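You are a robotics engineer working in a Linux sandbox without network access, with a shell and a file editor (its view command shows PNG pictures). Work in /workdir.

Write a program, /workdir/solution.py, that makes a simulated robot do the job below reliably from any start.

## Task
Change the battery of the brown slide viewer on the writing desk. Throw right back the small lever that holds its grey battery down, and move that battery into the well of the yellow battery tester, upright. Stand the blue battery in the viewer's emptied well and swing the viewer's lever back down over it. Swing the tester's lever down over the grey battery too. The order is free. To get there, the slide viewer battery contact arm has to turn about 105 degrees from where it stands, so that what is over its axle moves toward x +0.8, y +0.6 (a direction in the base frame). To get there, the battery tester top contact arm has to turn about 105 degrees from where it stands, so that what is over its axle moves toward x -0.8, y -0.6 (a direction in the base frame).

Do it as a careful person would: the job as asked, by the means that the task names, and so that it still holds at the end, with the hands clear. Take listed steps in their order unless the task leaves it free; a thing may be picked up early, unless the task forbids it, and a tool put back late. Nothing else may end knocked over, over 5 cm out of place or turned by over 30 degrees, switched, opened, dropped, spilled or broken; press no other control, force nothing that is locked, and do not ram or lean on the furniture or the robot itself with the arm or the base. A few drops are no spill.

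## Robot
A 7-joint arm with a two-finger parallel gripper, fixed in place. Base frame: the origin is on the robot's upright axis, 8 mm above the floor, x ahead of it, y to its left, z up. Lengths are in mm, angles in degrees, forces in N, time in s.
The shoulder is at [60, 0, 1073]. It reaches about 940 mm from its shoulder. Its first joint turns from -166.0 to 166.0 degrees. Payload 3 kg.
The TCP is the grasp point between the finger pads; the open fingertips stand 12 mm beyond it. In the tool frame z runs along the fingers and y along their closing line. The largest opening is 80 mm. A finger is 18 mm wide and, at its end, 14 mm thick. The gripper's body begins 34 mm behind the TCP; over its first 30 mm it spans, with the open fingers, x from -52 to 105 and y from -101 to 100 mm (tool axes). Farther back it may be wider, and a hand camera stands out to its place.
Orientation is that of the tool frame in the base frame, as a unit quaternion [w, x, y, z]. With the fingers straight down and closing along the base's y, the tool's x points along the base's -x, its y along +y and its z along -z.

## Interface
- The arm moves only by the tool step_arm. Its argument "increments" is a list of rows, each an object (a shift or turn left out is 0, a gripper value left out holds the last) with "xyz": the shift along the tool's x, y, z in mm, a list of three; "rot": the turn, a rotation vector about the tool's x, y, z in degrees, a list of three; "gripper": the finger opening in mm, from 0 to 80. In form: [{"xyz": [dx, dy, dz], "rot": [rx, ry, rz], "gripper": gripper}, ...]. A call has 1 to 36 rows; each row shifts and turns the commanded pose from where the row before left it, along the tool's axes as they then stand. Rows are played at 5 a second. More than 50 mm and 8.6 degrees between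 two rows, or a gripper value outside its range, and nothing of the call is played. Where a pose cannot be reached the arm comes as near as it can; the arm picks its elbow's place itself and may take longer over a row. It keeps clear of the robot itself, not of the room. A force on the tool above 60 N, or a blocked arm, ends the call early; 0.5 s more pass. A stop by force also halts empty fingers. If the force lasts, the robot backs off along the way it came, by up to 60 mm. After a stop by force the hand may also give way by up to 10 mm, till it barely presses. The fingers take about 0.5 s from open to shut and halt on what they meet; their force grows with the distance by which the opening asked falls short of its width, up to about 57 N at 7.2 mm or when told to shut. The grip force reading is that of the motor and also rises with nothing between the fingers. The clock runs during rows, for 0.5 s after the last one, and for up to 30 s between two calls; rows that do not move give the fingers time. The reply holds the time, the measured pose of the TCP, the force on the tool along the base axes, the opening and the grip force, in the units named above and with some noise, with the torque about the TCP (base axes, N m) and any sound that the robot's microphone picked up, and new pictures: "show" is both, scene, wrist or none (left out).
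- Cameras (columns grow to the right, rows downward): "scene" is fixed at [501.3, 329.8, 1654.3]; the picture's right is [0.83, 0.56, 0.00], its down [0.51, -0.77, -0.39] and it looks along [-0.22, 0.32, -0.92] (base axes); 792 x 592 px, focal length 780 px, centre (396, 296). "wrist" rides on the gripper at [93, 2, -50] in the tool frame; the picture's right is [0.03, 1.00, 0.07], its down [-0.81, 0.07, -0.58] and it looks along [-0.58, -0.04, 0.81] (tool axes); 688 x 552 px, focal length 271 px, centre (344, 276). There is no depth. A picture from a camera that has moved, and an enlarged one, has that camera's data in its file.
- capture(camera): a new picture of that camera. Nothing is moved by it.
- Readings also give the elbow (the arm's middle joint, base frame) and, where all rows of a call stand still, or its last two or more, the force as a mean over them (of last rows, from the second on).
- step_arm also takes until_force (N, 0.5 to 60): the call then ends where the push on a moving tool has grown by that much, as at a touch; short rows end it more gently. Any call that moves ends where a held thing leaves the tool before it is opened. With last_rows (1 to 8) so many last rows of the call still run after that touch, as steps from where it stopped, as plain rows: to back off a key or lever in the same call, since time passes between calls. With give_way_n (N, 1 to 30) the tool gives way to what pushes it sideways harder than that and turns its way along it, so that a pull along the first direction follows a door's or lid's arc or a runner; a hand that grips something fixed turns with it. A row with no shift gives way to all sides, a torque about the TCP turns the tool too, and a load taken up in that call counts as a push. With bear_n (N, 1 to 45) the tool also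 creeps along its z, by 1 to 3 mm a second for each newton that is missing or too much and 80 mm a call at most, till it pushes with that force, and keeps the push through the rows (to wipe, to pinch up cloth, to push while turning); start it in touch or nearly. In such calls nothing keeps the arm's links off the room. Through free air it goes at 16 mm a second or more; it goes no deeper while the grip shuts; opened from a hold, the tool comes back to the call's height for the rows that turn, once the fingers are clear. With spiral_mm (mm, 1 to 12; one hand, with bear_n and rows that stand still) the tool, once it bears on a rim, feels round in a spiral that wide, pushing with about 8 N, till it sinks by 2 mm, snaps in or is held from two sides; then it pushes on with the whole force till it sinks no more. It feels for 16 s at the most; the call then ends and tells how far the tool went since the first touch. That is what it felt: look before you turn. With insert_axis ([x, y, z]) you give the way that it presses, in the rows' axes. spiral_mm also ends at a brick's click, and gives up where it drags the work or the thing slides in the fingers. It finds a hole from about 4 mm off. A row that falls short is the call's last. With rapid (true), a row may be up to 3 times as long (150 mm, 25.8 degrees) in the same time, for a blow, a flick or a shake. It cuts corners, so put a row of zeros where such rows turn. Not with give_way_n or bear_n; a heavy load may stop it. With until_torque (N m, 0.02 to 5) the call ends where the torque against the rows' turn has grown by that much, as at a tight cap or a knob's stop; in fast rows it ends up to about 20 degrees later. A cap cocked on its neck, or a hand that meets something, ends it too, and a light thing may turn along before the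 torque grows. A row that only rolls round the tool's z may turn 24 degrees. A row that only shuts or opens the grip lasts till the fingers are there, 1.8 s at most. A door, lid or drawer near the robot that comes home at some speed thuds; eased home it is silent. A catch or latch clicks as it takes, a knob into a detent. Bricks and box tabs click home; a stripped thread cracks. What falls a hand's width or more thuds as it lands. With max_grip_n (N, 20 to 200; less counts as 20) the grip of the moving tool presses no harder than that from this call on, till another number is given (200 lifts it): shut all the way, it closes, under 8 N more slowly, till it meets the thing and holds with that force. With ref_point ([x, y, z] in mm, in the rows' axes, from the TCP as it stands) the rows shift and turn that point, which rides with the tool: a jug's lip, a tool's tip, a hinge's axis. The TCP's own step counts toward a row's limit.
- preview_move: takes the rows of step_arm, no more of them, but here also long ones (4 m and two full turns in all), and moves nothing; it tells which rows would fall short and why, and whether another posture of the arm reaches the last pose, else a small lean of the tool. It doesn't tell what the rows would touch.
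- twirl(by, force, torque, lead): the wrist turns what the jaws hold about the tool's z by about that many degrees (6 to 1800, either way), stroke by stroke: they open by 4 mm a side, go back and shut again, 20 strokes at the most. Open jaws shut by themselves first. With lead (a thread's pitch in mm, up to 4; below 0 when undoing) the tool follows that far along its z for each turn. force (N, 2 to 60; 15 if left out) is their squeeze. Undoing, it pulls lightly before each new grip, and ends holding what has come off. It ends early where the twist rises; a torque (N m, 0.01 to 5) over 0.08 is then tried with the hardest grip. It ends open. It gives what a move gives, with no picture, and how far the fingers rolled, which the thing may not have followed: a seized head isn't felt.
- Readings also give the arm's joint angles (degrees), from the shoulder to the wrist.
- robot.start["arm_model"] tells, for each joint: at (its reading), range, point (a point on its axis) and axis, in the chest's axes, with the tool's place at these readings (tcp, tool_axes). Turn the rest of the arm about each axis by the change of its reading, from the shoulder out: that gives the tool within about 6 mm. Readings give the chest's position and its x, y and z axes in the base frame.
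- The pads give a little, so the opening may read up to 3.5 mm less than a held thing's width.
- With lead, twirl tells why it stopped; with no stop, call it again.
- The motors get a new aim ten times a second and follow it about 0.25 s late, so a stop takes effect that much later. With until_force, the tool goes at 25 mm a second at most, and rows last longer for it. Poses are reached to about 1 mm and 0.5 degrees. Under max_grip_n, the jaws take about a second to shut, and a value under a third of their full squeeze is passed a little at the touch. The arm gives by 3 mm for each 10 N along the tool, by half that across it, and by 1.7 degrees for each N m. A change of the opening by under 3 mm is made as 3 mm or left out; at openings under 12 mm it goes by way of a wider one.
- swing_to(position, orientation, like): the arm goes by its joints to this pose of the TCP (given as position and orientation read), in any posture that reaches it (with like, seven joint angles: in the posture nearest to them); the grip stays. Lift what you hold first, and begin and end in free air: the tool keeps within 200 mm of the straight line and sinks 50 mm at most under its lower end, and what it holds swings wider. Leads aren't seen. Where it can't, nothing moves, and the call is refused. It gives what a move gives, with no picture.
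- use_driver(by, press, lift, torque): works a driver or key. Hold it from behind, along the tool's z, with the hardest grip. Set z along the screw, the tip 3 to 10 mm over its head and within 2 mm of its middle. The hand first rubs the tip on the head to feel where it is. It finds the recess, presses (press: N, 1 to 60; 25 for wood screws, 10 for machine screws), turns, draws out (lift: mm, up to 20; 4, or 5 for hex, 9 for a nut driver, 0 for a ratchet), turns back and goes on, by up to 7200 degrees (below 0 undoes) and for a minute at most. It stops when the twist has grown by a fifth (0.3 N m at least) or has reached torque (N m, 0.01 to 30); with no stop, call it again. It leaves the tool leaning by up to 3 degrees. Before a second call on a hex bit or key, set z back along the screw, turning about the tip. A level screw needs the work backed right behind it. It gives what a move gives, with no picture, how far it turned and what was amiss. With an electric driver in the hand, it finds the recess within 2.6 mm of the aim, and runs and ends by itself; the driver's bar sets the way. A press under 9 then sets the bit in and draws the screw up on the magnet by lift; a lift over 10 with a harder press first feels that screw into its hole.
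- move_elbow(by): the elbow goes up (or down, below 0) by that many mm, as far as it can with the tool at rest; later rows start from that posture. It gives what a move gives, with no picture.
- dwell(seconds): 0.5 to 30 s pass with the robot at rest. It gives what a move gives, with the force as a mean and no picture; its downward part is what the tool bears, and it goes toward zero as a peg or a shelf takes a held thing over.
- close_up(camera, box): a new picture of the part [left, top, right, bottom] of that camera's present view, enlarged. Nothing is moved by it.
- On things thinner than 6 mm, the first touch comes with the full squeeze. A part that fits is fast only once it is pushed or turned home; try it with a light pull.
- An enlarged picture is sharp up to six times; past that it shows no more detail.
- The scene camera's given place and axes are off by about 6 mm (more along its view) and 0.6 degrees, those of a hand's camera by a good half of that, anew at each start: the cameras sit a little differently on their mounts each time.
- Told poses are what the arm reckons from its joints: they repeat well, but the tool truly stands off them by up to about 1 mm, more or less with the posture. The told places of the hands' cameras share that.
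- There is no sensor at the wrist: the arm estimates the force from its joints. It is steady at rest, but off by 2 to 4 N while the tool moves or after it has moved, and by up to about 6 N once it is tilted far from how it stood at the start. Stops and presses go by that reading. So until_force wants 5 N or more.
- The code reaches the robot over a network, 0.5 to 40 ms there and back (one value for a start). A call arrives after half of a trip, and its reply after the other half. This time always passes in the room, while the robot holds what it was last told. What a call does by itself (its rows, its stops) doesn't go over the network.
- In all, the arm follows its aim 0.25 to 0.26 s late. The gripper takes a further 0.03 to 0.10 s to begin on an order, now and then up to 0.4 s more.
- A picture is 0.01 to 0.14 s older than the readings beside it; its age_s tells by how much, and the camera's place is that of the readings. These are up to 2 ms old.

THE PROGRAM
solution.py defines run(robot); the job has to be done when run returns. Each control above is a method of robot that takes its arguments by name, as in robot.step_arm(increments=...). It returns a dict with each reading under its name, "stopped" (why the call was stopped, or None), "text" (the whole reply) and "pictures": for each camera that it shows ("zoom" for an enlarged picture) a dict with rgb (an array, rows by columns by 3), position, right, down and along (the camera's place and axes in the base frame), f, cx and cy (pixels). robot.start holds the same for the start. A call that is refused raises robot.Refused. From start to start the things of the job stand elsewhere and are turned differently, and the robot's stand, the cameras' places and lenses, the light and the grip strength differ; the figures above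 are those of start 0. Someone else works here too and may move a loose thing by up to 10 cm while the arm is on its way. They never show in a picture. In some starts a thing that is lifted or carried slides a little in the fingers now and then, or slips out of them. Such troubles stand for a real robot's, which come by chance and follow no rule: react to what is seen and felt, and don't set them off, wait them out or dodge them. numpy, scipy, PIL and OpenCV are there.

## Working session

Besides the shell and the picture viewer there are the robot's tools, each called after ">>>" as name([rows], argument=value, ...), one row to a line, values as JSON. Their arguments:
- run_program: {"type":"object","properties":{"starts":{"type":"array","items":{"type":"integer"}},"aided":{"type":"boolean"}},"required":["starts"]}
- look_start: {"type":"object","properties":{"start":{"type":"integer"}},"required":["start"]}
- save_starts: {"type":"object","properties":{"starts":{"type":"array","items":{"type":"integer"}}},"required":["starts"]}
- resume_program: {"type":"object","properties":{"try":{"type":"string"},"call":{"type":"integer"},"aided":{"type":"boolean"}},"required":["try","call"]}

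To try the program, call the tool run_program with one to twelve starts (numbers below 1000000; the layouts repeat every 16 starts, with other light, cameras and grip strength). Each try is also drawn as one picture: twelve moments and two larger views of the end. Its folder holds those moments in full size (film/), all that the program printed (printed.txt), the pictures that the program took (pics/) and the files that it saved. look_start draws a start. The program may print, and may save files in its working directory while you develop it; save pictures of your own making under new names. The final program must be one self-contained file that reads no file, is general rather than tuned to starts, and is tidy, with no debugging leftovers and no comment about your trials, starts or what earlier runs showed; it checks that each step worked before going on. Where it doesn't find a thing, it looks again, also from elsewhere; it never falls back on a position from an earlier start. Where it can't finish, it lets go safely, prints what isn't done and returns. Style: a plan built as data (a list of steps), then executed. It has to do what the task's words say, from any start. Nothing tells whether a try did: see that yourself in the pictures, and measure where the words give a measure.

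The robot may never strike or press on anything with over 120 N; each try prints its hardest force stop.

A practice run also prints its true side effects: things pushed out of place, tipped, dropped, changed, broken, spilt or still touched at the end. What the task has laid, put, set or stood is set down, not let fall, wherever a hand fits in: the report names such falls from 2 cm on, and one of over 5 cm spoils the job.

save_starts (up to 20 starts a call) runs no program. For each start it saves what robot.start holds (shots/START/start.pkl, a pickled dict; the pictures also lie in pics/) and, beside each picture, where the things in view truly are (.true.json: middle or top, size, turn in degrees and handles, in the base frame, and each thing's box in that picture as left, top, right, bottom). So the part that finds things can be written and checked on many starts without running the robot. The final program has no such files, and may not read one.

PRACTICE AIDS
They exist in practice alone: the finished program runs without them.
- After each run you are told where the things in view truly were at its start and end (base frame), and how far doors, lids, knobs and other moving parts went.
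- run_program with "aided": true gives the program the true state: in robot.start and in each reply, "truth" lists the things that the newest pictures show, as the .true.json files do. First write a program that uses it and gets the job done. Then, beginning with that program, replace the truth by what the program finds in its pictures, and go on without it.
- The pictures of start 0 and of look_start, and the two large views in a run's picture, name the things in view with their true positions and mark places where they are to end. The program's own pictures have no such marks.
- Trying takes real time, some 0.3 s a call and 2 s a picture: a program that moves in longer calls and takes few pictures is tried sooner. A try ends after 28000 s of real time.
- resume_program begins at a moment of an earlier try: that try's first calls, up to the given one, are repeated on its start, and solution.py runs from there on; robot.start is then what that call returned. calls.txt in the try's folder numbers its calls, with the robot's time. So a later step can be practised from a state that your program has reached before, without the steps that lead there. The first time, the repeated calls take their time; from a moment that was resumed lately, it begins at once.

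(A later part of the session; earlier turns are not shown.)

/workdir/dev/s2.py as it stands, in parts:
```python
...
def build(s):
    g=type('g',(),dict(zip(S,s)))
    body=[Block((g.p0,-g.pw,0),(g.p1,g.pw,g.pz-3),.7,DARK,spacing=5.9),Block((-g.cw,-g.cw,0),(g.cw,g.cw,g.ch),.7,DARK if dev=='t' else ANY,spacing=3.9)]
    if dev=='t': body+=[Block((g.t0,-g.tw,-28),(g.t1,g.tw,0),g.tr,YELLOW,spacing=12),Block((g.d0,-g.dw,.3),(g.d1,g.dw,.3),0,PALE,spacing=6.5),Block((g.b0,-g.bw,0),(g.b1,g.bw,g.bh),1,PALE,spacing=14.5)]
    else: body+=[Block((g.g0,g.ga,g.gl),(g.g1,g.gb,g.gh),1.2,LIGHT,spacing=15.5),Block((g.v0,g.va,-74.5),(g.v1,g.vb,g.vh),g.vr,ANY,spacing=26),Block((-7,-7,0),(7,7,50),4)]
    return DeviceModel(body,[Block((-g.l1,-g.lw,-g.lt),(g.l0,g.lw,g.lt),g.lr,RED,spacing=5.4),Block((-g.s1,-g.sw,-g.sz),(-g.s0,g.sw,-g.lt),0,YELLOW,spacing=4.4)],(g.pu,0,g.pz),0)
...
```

View /workdir/view/a.png

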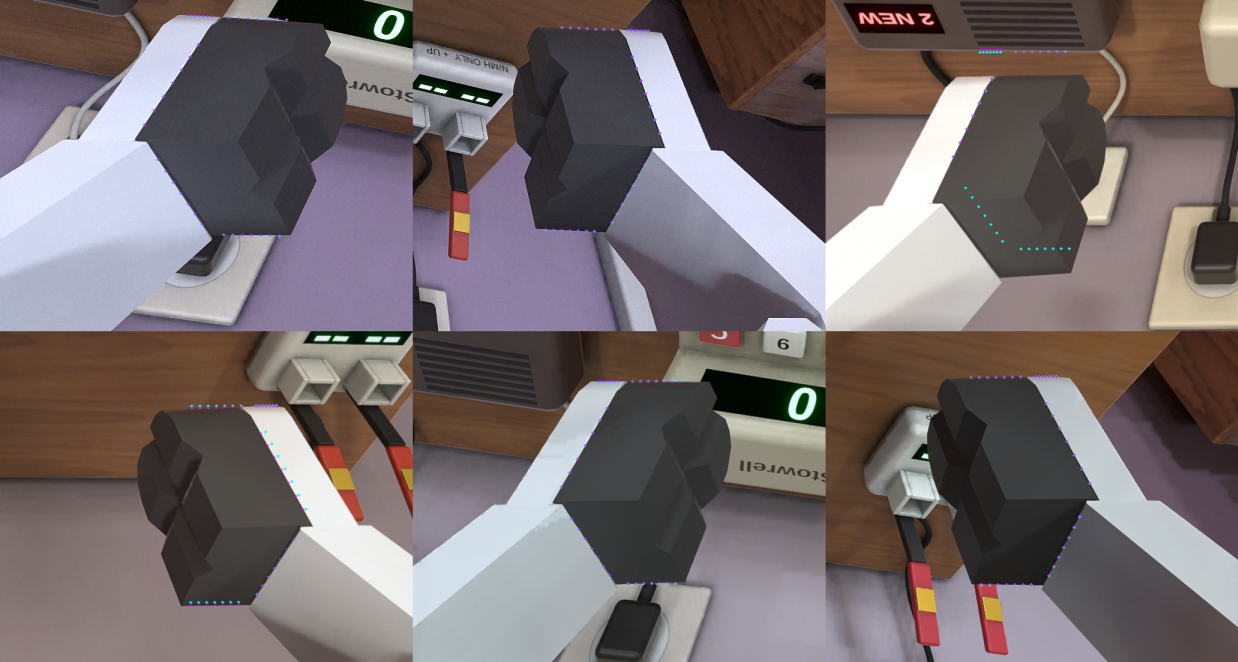

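```bash
cd /workdir && ls -la . dev src runs && cat src/a_head.py src/b_models.py src/c_vision.py
```

```text
.:
total 56
drwxr-xr-x  9 agent agent 4096 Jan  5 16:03 .
drwxr-xr-x 22 root  root  4096 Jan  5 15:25 ..
drwxr-xr-x  2 agent agent 4096 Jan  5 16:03 dev
-rw-r--r--  1 agent agent  846 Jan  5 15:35 mont.py
drwxr-xr-x  2 agent agent 4096 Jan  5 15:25 pics
drwxr-xr-x 12 agent agent 4096 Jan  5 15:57 runs
drwxr-xr-x 18 agent agent 4096 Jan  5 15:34 shots
-rw-r--r--  1 agent agent 7290 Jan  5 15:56 solution.py
drwxr-xr-x  2 agent agent 4096 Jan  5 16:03 src
drwxr-xr-x  3 agent agent 4096 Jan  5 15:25 start0
-rw-r--r--  1 agent agent 2790 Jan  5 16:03 t.txt
-rw-r--r--  1 agent agent 2790 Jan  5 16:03 v.txt
drwxr-xr-x  2 agent agent 4096 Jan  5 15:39 view

dev:
total 68
drwxr-xr-x 2 agent agent 4096 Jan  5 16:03 .
drwxr-xr-x 9 agent agent 4096 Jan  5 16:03 ..
-rw-r--r-- 1 agent agent 1928 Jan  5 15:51 ba.py
-rw-r--r-- 1 agent agent 3553 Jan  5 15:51 base.py
-rw-r--r-- 1 agent agent 1082 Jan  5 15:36 e1.py
-rw-r--r-- 1 agent agent 1412 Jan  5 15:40 e2.py
-rw-r--r-- 1 agent agent 1818 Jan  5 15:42 e3.py
-rw-r--r-- 1 agent agent 2345 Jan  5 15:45 e4.py
-rw-r--r-- 1 agent agent 1516 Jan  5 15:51 e5.py
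-rw-r--r-- 1 agent agent 3737 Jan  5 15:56 e6.py
-rw-r--r-- 1 agent agent 1498 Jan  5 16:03 f2.py
-rw-r--r-- 1 agent agent  974 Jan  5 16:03 fing.py
-rw-r--r-- 1 agent agent 2585 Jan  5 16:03 off.py
-rw-r--r-- 1 agent agent 2927 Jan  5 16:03 s2.py
-rw-r--r-- 1 agent agent 6957 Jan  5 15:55 shape.py
-rw-r--r-- 1 agent agent  730 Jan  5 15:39 show.py

runs:
total 48
drwxr-xr-x 12 agent agent 4096 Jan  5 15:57 .
drwxr-xr-x  9 agent agent 4096 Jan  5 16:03 ..
drwxr-xr-x  4 agent agent 4096 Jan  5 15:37 002_start0
drwxr-xr-x  4 agent agent 4096 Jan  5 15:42 003_start0
drwxr-xr-x  4 agent agent 4096 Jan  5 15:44 004_start0
drwxr-xr-x  4 agent agent 4096 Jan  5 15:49 005_start1
drwxr-xr-x  4 agent agent 4096 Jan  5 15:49 005_start12
drwxr-xr-x  4 agent agent 4096 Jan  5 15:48 005_start5
drwxr-xr-x  4 agent agent 4096 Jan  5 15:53 006_start6
drwxr-xr-x  4 agent agent 4096 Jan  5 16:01 007_start10
drwxr-xr-x  4 agent agent 4096 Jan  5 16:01 007_start4
drwxr-xr-x  4 agent agent 4096 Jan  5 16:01 007_start9

src:
total 24
drwxr-xr-x 2 agent agent 4096 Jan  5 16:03 .
drwxr-xr-x 9 agent agent 4096 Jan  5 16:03 ..
-rw-r--r-- 1 agent agent 3867 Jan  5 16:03 a_head.py
-rw-r--r-- 1 agent agent 3470 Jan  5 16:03 b_models.py
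-rw-r--r-- 1 agent agent 6531 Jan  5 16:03 c_vision.py
"""Change the slide viewer's battery and put the old one into the battery tester.

Things are measured by fitting the outlines of simple shape models to pictures
of the hand camera. Both devices are light and their levers stiff, so a lever is
gripped by its sides and the hand turns with it, a short stroke at a time.
Lengths are in mm and angles in degrees.
"""
import itertools
from collections import namedtuple

import cv2
import numpy as np
from scipy.ndimage import gaussian_filter1d
from scipy.spatial.transform import Rotation

X, Y, Z = np.eye(3)


class Failure(Exception):
    """A step did not work."""


# ---------------------------------------------------------------- geometry

def norm(v):
    return np.linalg.norm(v, axis=-1)


def unit(v):
    v = np.asarray(v, float)
    return v / np.maximum(norm(v), 1e-9)[..., None]


def turn(rotvec):
    return Rotation.from_rotvec(rotvec, degrees=True).as_matrix()


def rotvec_of(matrix):
    return Rotation.from_matrix(matrix).as_rotvec(degrees=True)


def heading(yaw):
    return np.array([np.cos(np.radians(yaw)), np.sin(np.radians(yaw)), 0.0])


def yaw_of(v):
    return float(np.degrees(np.arctan2(v[1], v[0])))


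def wrap(angle):
    return (angle + 180) % 360 - 180


def at_height(point, z):
    return np.array([point[0], point[1], z])


def tool_axes(yaw, pitch):
    """Fingers down, then swung by pitch toward yaw, the way the camera looks."""
    return turn(Z * yaw) @ turn(Y * (180 - pitch))


Pose = namedtuple("Pose", "p R")


class Block:
    """A box with rounded edges, and the colour cue that sets it off."""

    def __init__(self, lo, hi, radius=0.0, cue=None, spacing=5.0):
        self.lo, self.hi = np.add(lo, radius), np.subtract(hi, radius)
        self.radius, self.cue = radius, cue
        self.edges = []
        for i, a, b in itertools.product(range(3), (-1, 1), (-1, 1)):
            first, second = a * np.eye(3)[i - 1], b * np.eye(3)[i - 2]
            half = (self.hi - self.lo) / 2
            count = int(round(2 * half[i] / spacing))
            for n in range(count):
                along = np.eye(3)[i] * 0.9 * ((2 * n + 1) / count - 1)
                self.edges.append((self.lo + half * (1 + first + second + along), first, second))
        corners = list(itertools.product(*zip(self.lo, self.hi)))
        self.points = np.array([e[0] for e in self.edges] + corners)


class Solid:
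    """A block as it stands in the room."""

    def __init__(self, block, origin, axes, scale=1.0):
        self.block, self.origin, self.axes, self.scale = block, origin, axes, scale
        self.radius = block.radius * scale

    def local(self, points):
        return (points - self.origin) @ self.axes / self.scale

    def points(self):
        return self.origin + self.scale * self.block.points @ self.axes.T

    def distance(self, points):
        q = self.local(points)
        out = np.maximum(self.block.lo - q, q - self.block.hi)
        return (norm(np.maximum(out, 0)) + np.minimum(out.max(-1), 0)) * self.scale - self.radius

    def hides(self, eye, points):
        start = self.local(eye)
        way = self.local(points) - start + 1e-9
        margin = 0.7 * self.block.radius
        ends = np.array([(self.block.lo - margin - start) / way,
                         (self.block.hi + margin - start) / way])
        enter, leave = ends.min(0).max(1), ends.max(0).min(1)
        return (enter > 0) & (enter < leave) & (enter < 1 - 1.5 / norm(way))


def gap(some, others):
    """The least distance between two groups of solids."""
    least = np.inf
    for group, rest in ((some, others), (others, some)):
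        points = np.vstack([s.points() for s in group])
        radii = np.concatenate([np.full(len(s.block.points), s.radius) for s in group])
        least = min(least, *((s.distance(points) - radii).min() for s in rest))
    return least


# ------------------------------------------------------------ shape models

# How a part differs from what lies around it, in the cues (red, yellow, light).
RED, YELLOW, PALE, LIGHT, DARK, ANY = X, Y, -Y, Z, -Z, np.zeros(3)

Mark = namedtuple("Mark", "link point along faces radius cue")


class Model:
    """Marks on the edges of a shape, on rigid links that a state vector places."""

    def __init__(self, blocks=(), marks=()):
        self.blocks = list(blocks)
        marks = list(marks) + [
            Mark(link, point, np.cross(second, first), (first, second), block.radius, block.cue)
            for link, block in self.blocks if block.cue is not None
            for point, first, second in block.edges]
        self.links, self.points, self.along, self.faces, self.radii, self.cues = (
            np.array(column) for column in zip(*marks))

    def frames(self, state):
        """The links' origins and axes, and the scale."""
        raise NotImplementedError

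    def place(self, state):
        origins, axes, scale = self.frames(state)
        axes = np.array(axes)[self.links]
        points = np.array(origins)[self.links] + scale * np.einsum("nij,nj->ni", axes, self.points)
        return (points, np.einsum("nij,nj->ni", axes, self.along),
                np.einsum("nij,nfj->nfi", axes, self.faces), scale * self.radii)

    def solids(self, state):
        origins, axes, scale = self.frames(state)
        return [Solid(block, origins[link], axes[link], scale) for link, block in self.blocks]


class DeviceModel(Model):
    """A device with a well and a lever. State: x, y, z, yaw, scale, lever angle.

    The origin is the middle of the well's floor, and x points to the lever's axle.
    """

    def __init__(self, body, lever, axle, floor):
        super().__init__([(0, b) for b in body] + [(1, b) for b in lever])
        self.axle, self.floor = np.array(axle), floor

    def frames(self, state):
        axes = turn(Z * state[3])
        axle = state[:3] + state[4] * axes @ self.axle
        return (state[:3], axle), (axes, axes @ turn(Y * state[5])), state[4]


class FingerModel(Model):
    """The fingers as the hand camera shows them. State: shift, turn about the camera."""

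    def __init__(self, edges, tool, eye, opening):
        self.tool, self.eye = tool, eye
        marks = []
        for (start, end, outward, cue), side in itertools.product(edges, (1, -1)):
            mirror = np.array([1, side, 1])
            start, end = (mirror * (np.array(p) + Y * opening / 2) for p in (start, end))
            sight = start - (eye - tool.p) @ tool.R
            along = unit(end - start)
            along *= np.sign(np.cross(along, sight) @ (mirror * outward))
            marks += [Mark(0, start + t * (end - start), along, (-sight, sight), 0.0, cue)
                      for t in np.linspace(0.15, 0.85, 7)]
        super().__init__(marks=marks)

    def frames(self, state):
        skew = turn(state[3:])
        origin = self.eye + state[:3] + skew @ (self.tool.p - self.eye)
        return (origin,), (skew @ self.tool.R,), 1.0


# Edges of one finger's dark pad: start, end, outward direction and cue.
PAD_EDGES = (((8.7, 9.7, -4.6), (8.7, 9.7, 9.5), Y, DARK),
             ((8.7, 1.0, 11.2), (8.7, 9.7, 11.2), Z, ANY),
             ((8.7, 9.7, 11.2), (8.7, 13.4, 11.2), Z, LIGHT),
             ((8.7, 8.25, -4.6), (-8.7, 8.25, -4.6), Y, DARK),
             ((-8.7, 0.0, -4.3), (-8.7, 8.25, -4.3), -X, ANY))

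# ------------------------------------------------------------------ vision

class View:
    """A picture with its camera, its colour cues and the solids that block it."""

    def __init__(self, picture, eye, axes, blockers=()):
        self.rgb, self.eye, self.axes, self.blockers = picture["rgb"], eye, axes, list(blockers)
        self.f = picture["f"]
        self.centre = np.array([picture["cx"], picture["cy"]]) - 0.5
        self.size = np.array(self.rgb.shape[1::-1])
        r, g, b = np.moveaxis(self.rgb.astype(np.float32), 2, 0)
        self.cues = np.dstack([(r - g) / (r + g + 20), (g - b) / (g + b + 20),
                               1.5 * np.sqrt((r + g + b) / 765)])

    def project(self, points):
        q = (points - self.eye) @ self.axes
        return self.centre + self.f * q[..., :2] / np.maximum(q[..., 2:], 1.0)

    def rays(self, pixels):
        q = (np.asarray(pixels) - self.centre) / self.f
        return unit(q @ self.axes[:, :2].T + self.axes[:, 2])

    def on_level(self, pixels, z):
        rays = self.rays(pixels)
        return self.eye + rays * (z - self.eye[2]) / np.minimum(rays[..., 2:], -0.05)

    def inside(self, pixels):
        return ((pixels > 1) & (pixels < self.size - 2)).all(-1)

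    def pixel_size(self, points):
        """The length that a pixel covers near these points."""
        return max(float(np.median((points - self.eye) @ self.axes[:, 2])), 20.0) / self.f

    def blobs(self, test, least=6):
        """The pixels of each patch whose (red, yellow, light) cues pass the test."""
        mask = test(*np.moveaxis(cv2.GaussianBlur(self.cues, (0, 0), 0.8), 2, 0))
        mask = cv2.morphologyEx(mask.astype(np.uint8), cv2.MORPH_CLOSE, np.ones((3, 3), np.uint8))
        count, labels, stats, _ = cv2.connectedComponentsWithStats(mask)
        return [np.argwhere(labels == i)[:, ::-1].astype(float)
                for i in range(1, count) if stats[i, cv2.CC_STAT_AREA] >= least]


def sample(image, pixels):
    flat = pixels.reshape(len(pixels), -1, 2).astype(np.float32)
    values = cv2.remap(image, flat, None, cv2.INTER_LINEAR, borderMode=cv2.BORDER_REPLICATE)
    return values.reshape(pixels.shape[:-1] + image.shape[2:])


Outline = namedtuple("Outline", "index side points along outward")
Match = namedtuple("Match", "view index side rays pixel expected")


def outline(model, state, view, blockers=()):
    """The points of the model's outline that this view should show."""
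    points, along, faces, radius = model.place(state)
    sight = points - view.eye
    facing = (faces * sight[:, None]).sum(2) < 0
    side = np.where(facing[:, 0], 1.0, -1.0)
    outward = unit(np.cross(along, sight)) * side[:, None]
    points = points + outward * radius[:, None]
    index = np.flatnonzero((facing[:, 0] != facing[:, 1]) & view.inside(view.project(points)))
    for solid in model.solids(state) + view.blockers + list(blockers):
        index = index[~solid.hides(view.eye, points[index] + 0.2 * outward[index])]
    return Outline(index, side[index], points[index], along[index], outward[index])


def match(model, state, view, window, blockers=()):
    """For each point of the outline, the best edge within the window across it."""
    line = outline(model, state, view, blockers)
    if len(line.index) == 0:
        return Match(view, line.index, line.side, np.zeros((0, 3)), 1.0, line.index)
    pixel = view.pixel_size(line.points)
    window = max(window, 2 * pixel)
    step = max(pixel / 2, window / 25)
    across = np.arange(-window - 8 * step, window + 8.5 * step, step)
    strip = (line.points[:, None, None] + across[:, None, None] * line.outward[:, None, None]
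             + np.linspace(-0.8, 0.8, 5)[:, None] * line.along[:, None, None])
    profile = sample(view.cues, view.project(strip)).mean(2)
    drop = -6.25 * gaussian_filter1d(profile, 2.5, axis=1, order=1)
    cue = model.cues[line.index]
    strength = np.where(cue.any(1)[:, None], (drop * cue[:, None]).sum(2), norm(drop))
    before, here, after = strength[:, :-2], strength[:, 1:-1], strength[:, 2:]
    offsets = across[1:-1]
    peaks = (here > before) & (here >= after) & (here > 0.04) & (abs(offsets) <= window)
    best = np.argmax(peaks * np.sqrt(abs(here)) * np.exp(-0.7 * (offsets / window) ** 2), 1)
    pick = np.arange(len(best)), best
    bend = np.minimum(before[pick] - 2 * here[pick] + after[pick], -1e-9)
    offset = offsets[best] + step * (before[pick] - after[pick]) / (2 * bend)
    found = peaks[pick]
    rays = unit(line.points + offset[:, None] * line.outward - view.eye)
    return Match(view, line.index[found], line.side[found], rays[found], pixel, line.index)


def misfit(model, state, matches):
    """How far each matched edge lies outside the model's outline."""
    points, along, _, radius = model.place(state)
    errors = []
    for m in matches:
        sight = points[m.index] - m.view.eye
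        outward = unit(np.cross(along[m.index], sight)) * m.side[:, None]
        errors.append((outward * m.rays).sum(1) * norm(sight) - radius[m.index])
    return np.concatenate(errors)


Fit = namedtuple("Fit", "state quality")


def fit(model, guess, spread, views, windows=(3, 1.5, 0.7), blockers=()):
    """Refine a state known to within spread. Quality: the share of the outline found."""
    guess, spread = np.array(guess, float), np.array(spread, float)
    basis = np.diag(spread)[spread > 0]
    shift = np.zeros(len(basis))
    for window in windows:
        matches = [match(model, guess + shift @ basis, v, window, blockers) for v in views]
        noise = np.concatenate([np.full(len(m.index), 0.12 + 0.4 * m.pixel) for m in matches])
        if len(noise) < 8:
            return Fit(guess, 0.0)
        for tolerance in (window / 2, window / 4, window / 8, window / 8):
            state = guess + shift @ basis
            error = misfit(model, state, matches)
            slope = np.array([misfit(model, state + 0.01 * b, matches) - error for b in basis]) * 100
            weight = (2 * noise) ** -2 / (1 + (error / np.maximum(noise, tolerance)) ** 2) ** 2
            shift -= np.linalg.solve((slope * weight) @ slope.T + np.eye(len(basis)),
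                                     (slope * weight) @ error + shift)
    state = guess + shift @ basis
    agreement = np.exp(-0.5 * (misfit(model, state, matches) / (1.5 * noise)) ** 2).sum()
    return Fit(state, agreement / max(sum(len(m.expected) for m in matches), 20))


def best_fit(fits):
    return max(fits, key=lambda f: f.quality, default=Fit(None, 0.0))
```

```bash
cd /workdir && cat dev/base.py dev/e6.py dev/off.py dev/s2.py dev/show.py
```

```text
import numpy as np, cv2, pickle, time
from scipy.spatial.transform import Rotation as Rot
Z=np.array([0,0,1.])
def unit(v): v=np.asarray(v,float); return v/np.linalg.norm(v)
def qR(q): return Rot.from_quat([q[1],q[2],q[3],q[0]]).as_matrix()
def rot(axis,deg): return Rot.from_rotvec(unit(axis)*np.radians(deg)).as_matrix()
def down(yaw,pitch=0):
    u=np.array([np.cos(np.radians(yaw)),np.sin(np.radians(yaw)),0]); a=np.cross(Z,u)
    return rot(a,-pitch)@np.column_stack([-u,a,-Z])
class Arm:
    def __init__(s,robot):
        s.r=robot; s.take(robot.start); s.log=[]; s.ap,s.aR=s.p,s.R
        w=robot.start['pictures'].get('wrist') or robot.capture(camera='wrist')['pictures']['wrist']
        s.cp=s.R.T@(w['position']-s.p); s.cR=s.R.T@np.column_stack([w['right'],w['down'],w['along']])
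    def take(s,o):
        s.o=o; s.p=np.array(o['position']); s.R=qR(o['orientation']); return o
    def rows(s,poses,step=40,turn=8,grip=None):
        rows=[];p,R=s.ap,s.aR
        for q,Q in poses:
            rv=Rot.from_matrix(R.T@Q).as_rotvec(degrees=True)
            n=int(max(1,np.ceil(np.linalg.norm(q-p)/step),np.ceil(np.linalg.norm(rv)/turn)))
            d=(q-p)/n
            for i in range(n):
                row={'xyz':(R.T@d).tolist(),'rot':(rv/n).tolist()}
                if grip is not None: row['gripper']=float(grip)
                rows.append(row); R=R@Rot.from_rotvec(rv/n,degrees=True).as_matrix()
            p=q
        return rows
    def path(s,poses,step=40,turn=8,grip=None,**k):
        rows=s.rows(poses,step,turn,grip)
        for i in range(0,len(rows),36):
            o=s.take(s.r.step_arm(increments=rows[i:i+36],**k))
            if o['stopped']: print('STOP',o['stopped'][:80]); break
        s.ap,s.aR=poses[-1]
        e=s.p-s.ap; r=Rot.from_matrix(s.R@s.aR.T).as_rotvec()
        if o['stopped'] or np.linalg.norm(e)>2.5 or np.linalg.norm(r)>0.02: s.ap,s.aR=s.p,s.R
        else: s.ap=s.ap+.3*e; s.aR=Rot.from_rotvec(.3*r).as_matrix()@s.aR
        print('  t',o['t'],'err',np.round(s.p-poses[-1][0],1),np.round(Rot.from_matrix(s.R.T@poses[-1][1]).as_rotvec(degrees=True),1),'F',o['contact_force'],'w',o['grip_width'],o['finger_force'],'q4',o['joint angles'][3],[l for l in o['text'].split('\n') if 'sound' in l or 'hear' in l])
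        return o
    def go(s,p,R=None,**k): return s.path([(np.asarray(p,float),s.R if R is None else R)],**k)
    def grip(s,w,**k):
        o=s.take(s.r.step_arm(increments=[{'gripper':float(w)}],**k)); print('  grip',w,o['grip_width'],o['finger_force'],o['contact_force'],o['position']); return o
    def view(s,target,yaw,pitch,dist):
        R=down(yaw,pitch); c=target-R@s.cR[:,2]*dist
        return c-R@s.cp,R
    def snap(s,name,box=None,cam='wrist'):
        o=s.r.capture(camera=cam) if box is None else s.r.close_up(camera=cam,box=[int(b) for b in box])
        pic=list(o['pictures'].values())[0]
        s.log.append((name,pic,{k:v for k,v in s.o.items() if k!='pictures'},{k:v for k,v in o.items() if k!='pictures'})); return pic
    def zoom(s,name,pic,pt,half,cam='wrist'):
        x,y=proj(pic,pt); H,W=pic['rgb'].shape[:2]; hy=half*H/W
        x=np.clip(x,half,W-half);y=np.clip(y,hy,H-hy)
        return s.snap(name,[x-half,y-hy,x+half,y+hy],cam)
    def save(s): pickle.dump(s.log,open('log.pkl','wb'))
def proj(pic,P):
    d=np.asarray(P,float)-pic['position']; z=d@pic['along']
    return np.stack([pic['cx']+pic['f']*(d@pic['right'])/z,pic['cy']+pic['f']*(d@pic['down'])/z],-1)
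def things(o):
    t=o['truth']
    return t['things'] if isinstance(t,dict) else t
def run(robot):
    A=Arm(robot); K={}
    def upd(o):
        bs=[]
        for t in things(o):
            if t['name']=='battery': bs.append(t)
            else: K[t['name']]=t
        K['bs']=bs
    V,T='slide viewer battery contact arm','battery tester top contact arm'
    upd(robot.start)
    def frame(n):
        u=unit(np.cross(K[n]['axis'],Z)); return u,np.degrees(np.arctan2(u[1],u[0])),np.array(K[n]['pivot'])
    def snap(n):
        A.take(robot.dwell(seconds=0.5)); p=A.snap(n); upd(A.log[-1][3]); return p
    k=(K[V]['pivot'][2]-min(b['foot_top_z'][0] for b in K['bs']))/128.5
    sc=robot.start['pictures']['scene']; c=sc['position']+sc['along']*(A.p[2]-330-sc['position'][2])/sc['along'][2]
    az=np.degrees(np.arctan2(c[1],c[0]-60))
    for i,d in enumerate((-8,8)):
        A.go([60+640*np.cos(np.radians(az+d)),640*np.sin(np.radians(az+d)),A.ap[2]-(20 if i==0 else 0)],down(az))
        snap(f's{i}'); A.snap(f'zs{i}',[144,20,544,341])
    for w in (80,0,34):
        A.grip(w); p=snap(f'g{w}')
        for s in ((-1,1) if w else (0,)): A.zoom(f'zg{w}_{s}',p,A.p+A.R[:,1]*s*(w/2+8),65)
    A.grip(80)
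    safe=K[V]['pivot'][2]+110
    def over(p,R,grip=None): A.path([(np.array([*A.ap[:2],max(safe,A.ap[2])]),A.aR),(np.array([*p[:2],safe]),R)],grip=grip)
    def tour(nm,n,well,vs):
        u,yaw,pv=frame(n); c=np.array(K[well]['top'])+[0,0,40]
        for j,(dy,pt,dist) in enumerate(vs):
            p,R=A.view(c,yaw+dy,pt,dist); p[2]=max(p[2],K[V]['pivot'][2]+65)
            A.go(p,R,grip=80)
            p=snap(f'{nm}{j}'); A.zoom(f'z{nm}{j}',p,c-u*15,110)
    vs=((0,0,190),(0,0,280),(55,5,200),(-55,5,200),(-10,22,230))
    tour('t',T,'battery tester well',vs); tour('v',V,'slide viewer battery well',vs)
    for a0,a1,p0 in ((2,26,24),(26,54,34),(54,82,40),(82,113,44)):
        u,yaw,pv=frame(V); a0=K[V]['now']
        def pose(ang,p):
            R=down(yaw,p); return pv+36*k*(-u*np.cos(np.radians(ang))+Z*np.sin(np.radians(ang)))-R[:,2]*4,R
        p,R=pose(a0,p0)
        if a1==26: A.go(p+Z*35,R,grip=32)
        A.go(p,R,step=15); pic=snap(f'l{a1}a'); A.zoom(f'zl{a1}a',pic,A.p-Z*15,120); A.grip(0,max_grip_n=60)
        A.path([pose(a,p0+a0-a) for a in np.linspace(a0,a1,8)[1:]]); A.grip(32)
        pic=snap(f'l{a1}b'); A.zoom(f'zl{a1}b',pic,A.p-Z*15,120); print('LEVER',K[V]['now'],K[V]['pivot'])
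    A.go(A.ap+Z*40-u*10,A.aR)
    tour('vo',V,'slide viewer battery well',vs[:1]+vs[2:4])
    def move(i,well,n,yawg):
        b=K['bs'][i]; p=np.array([*b['centre'][:2],b['foot_top_z'][1]-4]); R=down(yawg,20)
        over(p,R,34); A.go(p+Z*30,R); pic=snap(f'p{i}'); A.zoom(f'zp{i}',pic,A.p-Z*40,110)
        b=K['bs'][i]; p=np.array([*b['centre'][:2],b['foot_top_z'][1]-4])
        A.go(p,R,step=10);pic=snap(f'q{i}'); A.zoom(f'zq{i}',pic,A.p-Z*20,90); A.grip(0,max_grip_n=60)
        A.go(p+Z*45,R,step=10); pic=snap(f'h{i}'); A.zoom(f'zh{i}',pic,A.p-Z*20,90)
        u,yaw,pv=frame(n); R=down(yaw,20); p=np.array(K[well]['top'])+Z*(b['size'][2]-4)
        over(p,R); A.go(p+Z*40,R); pic=snap(f'i{i}'); A.zoom(f'zi{i}',pic,A.p-Z*35,120)
        A.go(p-Z*3,R,step=5,until_force=6); pic=snap(f'j{i}'); A.zoom(f'zj{i}',pic,A.p-Z*20,100); A.grip(30); A.go(p+Z*50,R,step=15); snap('x'); print('BAT',K['bs'][i],K[well],K[n])
    move(0,'battery tester well',T,frame(V)[1]); A.go(A.ap+Z*60,A.aR)
    tour('tb',T,'battery tester well',vs[:1]); tour('ve',V,'slide viewer battery well',vs[:1]+vs[2:4])
    c=np.array(K['bs'][1]['centre'])
    for j,dy in enumerate((-50,-110,-90)):
        p,R=A.view(c,frame(V)[1]+dy,5,220)
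        if j==0: over(p,R)
        A.go(p,R); p=snap(f'b{j}'); A.zoom(f'zb{j}',p,c,65)
    move(1,'slide viewer battery well',V,frame(V)[1]-90)
    A.save()
    print(' \n'*1500)
import sys,pickle,glob; sys.path.insert(0,'dev')
for f in ('a_head','b_models','c_vision'): exec(open(f'src/{f}.py').read())
from show import grid
from scipy.optimize import least_squares
np.set_printoptions(precision=2,suppress=True,linewidth=200)
def load(d): return {n:(p,o,t) for n,p,o,t in pickle.load(open(d+'/log.pkl','rb'))}
def tool(o): return Pose(np.array(o['position']),Rotation.from_quat(np.roll(o['orientation'],-1)).as_matrix())
def raw(p): return View(p,p['position'],np.column_stack([p['right'],p['down'],p['along']]))
def draw(model,state,v,win=.7,blockers=(),txt=''):
    im=v.rgb[:,:,::-1].copy(); l=outline(model,state,v,blockers); m=match(model,state,v,win,blockers)
    for a in v.project(l.points): cv2.circle(im,tuple(np.int32(a*16)),28,(255,255,0),-1,cv2.LINE_AA,4)
    for a in v.project(v.eye+m.rays*100): cv2.circle(im,tuple(np.int32(a*16)),20,(255,0,255),-1,cv2.LINE_AA,4)
    cv2.putText(im,txt,(10,30),0,.9,(0,255,255),2)
    return im
FING=[Block((-10.5,0,-5),(10.5,15,12)),Block((-10.5,7,-36),(10.5,28,-5))]
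def fingers(t,w): return [Solid(b,t.p+t.R[:,1]*s*w/2,t.R*[1,s,1]) for b in FING for s in(1,-1)]+[Solid(Block((-21,-101,-70),(21,101,-34)),t.p,t.R)]
def calib(L):
    V=[(raw(L[n][0]),tool(L[n][1]),L[n][1]['grip_width']) for n in ('zg34_-1','zg34_1','zg80_-1','zg80_1')]
    v,t,w=V[0]; m=FingerModel(PAD_EDGES,t,v.eye,w)
    f=best_fit(fit(m,np.r_[v.axes@[a,b,0],0,0,0],[5,5,5,0,0,0],[V[0][0],V[1][0]],(4,2,1)) for a in(0,-5,5) for b in(0,-5,5))
    v,t,w=V[2]; m=FingerModel(PAD_EDGES,t,v.eye,w)
    f=fit(m,f.state,[3,3,3,.35,.35,.35],[V[2][0],V[3][0]],(2,1,.5))
    (o,),(R,),_=m.frames(f.state)
    eye=t.p+t.R@R.T@(v.eye-o); axes=t.R@R.T@v.axes
    de,dA=v.axes.T@(eye-v.eye),v.axes.T@axes
    def mk(n):
        p,o,_=L[n]; A=np.column_stack([p['right'],p['down'],p['along']])
        v=View(p,p['position']+A@de,A@dA,fingers(tool(o),o['grip_width'])); v.tool=tool(o); v.name=n; return v
    return mk,f
def truth(L,n):
    K={}
    for m in L:
        t=L[m][2]['truth']; bs=[]
        for t in (t['things'] if isinstance(t,dict) else t):
            if t['name']=='battery': bs.append(t)
            else: K[t['name']]=t
        K['bs']=bs
        if m==n: return K
def tstate(L,n,dev):
    K=truth(L,n); K0=truth(L,'s0'); k=(K0['slide viewer battery contact arm']['pivot'][2]-min(b['foot_top_z'][0] for b in K0['bs']))/128.5
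    l,w=(K['slide viewer battery contact arm'],K['slide viewer battery well']) if dev=='v' else (K['battery tester top contact arm'],K['battery tester well'])
    return np.r_[w['top'],w['yaw']+90,k,l['now']]
exec(open('dev/off.py').read())
dev=sys.argv[1]
S=dict(pu=20.5,pz=54,l0=3,l1=45,lw=8.,lt=3,lr=2.3,cw=12.5,ch=19,p0=17.3,p1=23.5,pw=5.5,s0=13.7,s1=27.2,sw=6.8,sz=4,ci=9.5)
if dev=='t': S.update(pu=19.2,lw=7.7,l1=44,p0=16,p1=22.2,pw=5.2,s0=12.6,s1=25.4,sw=6.4,t0=-82,t1=18.2,tw=38.3,tr=8,d0=-43,d1=-23.5,dw=26.3,b0=-73,b1=-55,bw=15,bh=5)
else: S.update(g0=-91,g1=-73,ga=23,gb=57,gh=40,gl=34,v0=-124,v1=-19,va=-24,vb=104,vr=13,vh=34)
def build(s):
    g=type('g',(),dict(zip(S,s)))
    body=[Block((g.p0,-g.pw,0),(g.p1,g.pw,g.pz-3),.7,DARK,spacing=5.9),Block((-g.cw,-g.cw,0),(g.cw,g.cw,g.ch),.7,DARK if dev=='t' else ANY,spacing=3.9)]
    if dev=='t': body+=[Block((g.t0,-g.tw,-28),(g.t1,g.tw,0),g.tr,YELLOW,spacing=12),Block((g.d0,-g.dw,.3),(g.d1,g.dw,.3),0,PALE,spacing=6.5),Block((g.b0,-g.bw,0),(g.b1,g.bw,g.bh),1,PALE,spacing=14.5)]
    else: body+=[Block((g.g0,g.ga,g.gl),(g.g1,g.gb,g.gh),1.2,LIGHT,spacing=15.5),Block((g.v0,g.va,-74.5),(g.v1,g.vb,g.vh),g.vr,ANY,spacing=26),Block((-7,-7,0),(7,7,50),4)]
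    return DeviceModel(body,[Block((-g.l1,-g.lw,-g.lt),(g.l0,g.lw,g.lt),g.lr,RED,spacing=5.4),Block((-g.s1,-g.sw,-g.sz),(-g.s0,g.sw,-g.lt),0,YELLOW,spacing=4.4)],(g.pu,0,g.pz),0)
s0=np.array(list(S.values()),float);s=s0.copy();n=len(s)
G=[]
for di,d in enumerate(['runs/007_start10','runs/007_start9','runs/007_start4']):
    L=load(d); mk,f=calib(L); print(f)
    for names in ([[f'zt{i}' for i in range(5)]] if dev=='t' else [[f'zv{i}' for i in range(5)],[f'zve{i}' for i in range(3)]]):
        G.append((di,[mk(m) for m in names],tstate(L,names[0],dev)))
xs=[fit(build(s),t,[2,2,2,2,.005,.3],V,(3,2)).state for _,V,t in G]
for _,V,_ in G:
    for v in V: v.e0,v.a0=v.eye,v.axes
y=np.r_[s,np.zeros(12),np.ravel(xs)];cache={}
def model(s):
    key=s.tobytes()
    if key not in cache: cache[key]=build(s)
    return cache[key]
def setcam(y):
    for di,V,_ in G:
        for v in V:
            Q=v.tool.R@turn(y[n+3+3*di:n+6+3*di])@v.tool.R.T
            v.eye=v.tool.p+Q@(v.e0-v.tool.p)+v.tool.R@y[n:n+3]; v.axes=Q@v.a0
for win in (2.5,2,1.2,.8):
    setcam(y); Ms=[[match(model(y[:n]),x,v,win) for v in V] for (_,V,_),x in zip(G,y[n+12:].reshape(-1,6))]
    def F(y):
        setcam(y); m=model(y[:n]); X_=y[n+12:].reshape(-1,6)
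        e=np.concatenate([misfit(m,x,M) for x,M in zip(X_,Ms)]); c=win/6
        return np.concatenate([np.sign(e)*c*np.sqrt(np.log1p((e/c)**2)),(y[:n]-s0)*np.where(np.arange(n)<2,1,.2),y[n:n+3]*.3,y[n+3:n+12]*2]+[(x-t)/[.5,.5,.4,.5,.002,.1]*.6 for x,(_,_,t) in zip(X_,G)])
    r=least_squares(F,y,max_nfev=10,x_scale='jac');y=r.x;print(win,np.median(abs(r.fun)),y[n:n+12])
print({k:round(float(a),2) for k,a in zip(S,y)})
for x,(_,_,t) in zip(y[n+12:].reshape(-1,6),G): print((x-t)*[1,1,1,1,100,1])
setcam(y);X_=y[n+12:].reshape(-1,6)
cv2.imwrite(f'view/{dev}.png',grid([draw(model(y[:n]),X_[g],G[g][1][i]) for g,i in (((0,1),(1,2),(2,3)) if dev=='t' else ((0,1),(3,1),(5,2)))],3,.85))
import sys,pickle,numpy as np,cv2
def grid(ims,cols,scale=1.0):
    h=max(i.shape[0] for i in ims);w=max(i.shape[1] for i in ims)
    rows=(len(ims)+cols-1)//cols
    out=np.zeros((rows*h,cols*w,3),np.uint8)
    for k,i in enumerate(ims): out[k//cols*h:k//cols*h+i.shape[0],k%cols*w:k%cols*w+i.shape[1]]=i
    return cv2.resize(out,None,fx=scale,fy=scale,interpolation=cv2.INTER_AREA)
if __name__=='__main__':
    L=pickle.load(open(sys.argv[1]+'/log.pkl','rb'))
    ims=[]
    for n in sys.argv[4:]:
        for e in L:
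            if e[0]==n:
                im=e[1]['rgb'][:,:,::-1].copy(); cv2.putText(im,n,(10,30),0,1,(0,255,255),2); ims.append(im)
    cv2.imwrite('view/a.png',grid(ims,int(sys.argv[2]),float(sys.argv[3])))
```

```bash
cd /workdir && python - <<'E'
s=open('dev/s2.py').read()
s=s.replace("def build(s):\n","import builtins\n_rec=[];_i=[None]\ndef round(x,*a):\n    if _i[0] is None or a: return builtins.round(x,*a)\n    if _i[0]>=len(_rec): _rec.append(builtins.round(x))\n    _i[0]+=1; return _rec[_i[0]-1]\ndef build(s):\n    _i[0]=0\n    try: return build0(s)\n    finally: _i[0]=None\ndef build0(s):\n")
open('dev/s2.py','w').write(s)
E
(OMP_NUM_THREADS=1 timeout 500 python dev/s2.py t > t.txt 2>&1 &  OMP_NUM_THREADS=1 timeout 500 python dev/s2.py v > v.txt 2>&1; wait); cat t.txt v.txt
```

```text
Fit(state=array([ 0.31, -0.37, -1.36,  0.05,  0.1 , -0.12]), quality=np.float64(0.9843831986888443))
Fit(state=array([-4.33, -4.79,  8.12, -0.  , -0.02, -0.07]), quality=np.float64(0.9798559749239847))
Fit(state=array([-0.57, -0.39,  1.5 , -0.04, -0.07,  0.01]), quality=np.float64(0.9808130651747015))
2.5 0.12332513177001861 [-0.88 -0.11  0.36  0.08  0.03  0.1  -0.08 -0.51 -0.11  0.02  0.52  0.06]
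2 0.1554459873573323 [-0.88 -0.08  0.72  0.21  0.15  0.33 -0.2  -1.56 -0.36  0.04  1.6   0.18]
1.2 0.17558569630466853 [-1.21  0.8  -0.45  0.23 -0.08  0.34 -0.2  -0.33 -0.36  0.02  0.45  0.06]
0.8 0.13222779707090876 [-1.96  0.72  0.75  0.28 -0.39  0.4  -0.21 -0.29 -0.39 -0.01  0.67  0.02]
{'pu': 19.44, 'pz': 53.98, 'l0': 3.17, 'l1': 44.97, 'lw': 7.73, 'lt': 2.4, 'lr': 1.36, 'cw': 13.13, 'ch': 18.06, 'p0': 16.29, 'p1': 23.08, 'pw': 5.64, 's0': 12.46, 's1': 26.24, 'sw': 6.95, 'sz': 3.46, 'ci': 9.5, 't0': -83.9, 't1': 18.31, 'tw': 38.64, 'tr': 5.75, 'd0': -44.3, 'd1': -24.18, 'dw': 27.44, 'b0': -73.88, 'b1': -56.07, 'bw': 15.87, 'bh': 4.53}
[ 0.2   0.15  0.17 -0.05 -0.02  0.01]
[-0.71  0.71  0.23  0.34  0.03 -0.  ]
[-0.04 -0.14 -0.39 -0.14  0.01 -0.  ]
Fit(state=array([ 0.31, -0.37, -1.36,  0.05,  0.1 , -0.12]), quality=np.float64(0.9843831986888443))
Fit(state=array([-4.33, -4.79,  8.12, -0.  , -0.02, -0.07]), quality=np.float64(0.9798559749239847))
Fit(state=array([-0.57, -0.39,  1.5 , -0.04, -0.07,  0.01]), quality=np.float64(0.9808130651747015))
2.5 0.13338826321449287 [-0.49 -0.11 -0.04  0.05  0.06  0.08 -0.05 -0.22 -0.12  0.02  0.2   0.07]
2 0.13234438206661758 [-0.73 -0.05  0.33  0.12  0.14  0.21 -0.15 -0.69 -0.31  0.05  0.61  0.16]
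1.2 0.1386584108203273 [-1.22  0.52  0.63  0.11  0.15  0.21 -0.18 -0.96 -0.35  0.09  0.87  0.23]
0.8 0.1371703391950804 [-1.05  0.82  0.2   0.02  0.12  0.05 -0.15 -0.61 -0.29  0.14  0.51  0.3 ]
{'pu': 20.23, 'pz': 53.5, 'l0': 2.83, 'l1': 45.74, 'lw': 7.78, 'lt': 2.96, 'lr': 1.99, 'cw': 12.47, 'ch': 17.68, 'p0': 16.54, 'p1': 23.28, 'pw': 5.8, 's0': 12.63, 's1': 26.35, 'sw': 7.1, 'sz': 4.05, 'ci': 9.5, 'g0': -91.49, 'g1': -71.5, 'ga': 20.51, 'gb': 55.7, 'gh': 39.15, 'gl': 34.56, 'v0': -124.52, 'v1': -22.22, 'va': -24.61, 'vb': 104.3, 'vr': 12.87, 'vh': 35.21}
[ 0.26 -0.16  0.05 -0.18 -0.05  0.  ]
[ 0.25  0.14 -0.22 -0.14 -0.07  0.  ]
[-0.27  0.6   0.22  0.12 -0.    0.  ]
[-0.21  0.11  0.23 -0.21  0.01 -0.  ]
[ 0.08 -0.19 -0.15 -0.25  0.05 -0.  ]
[-0.1  -0.28 -0.15  0.04  0.02  0.  ]
```

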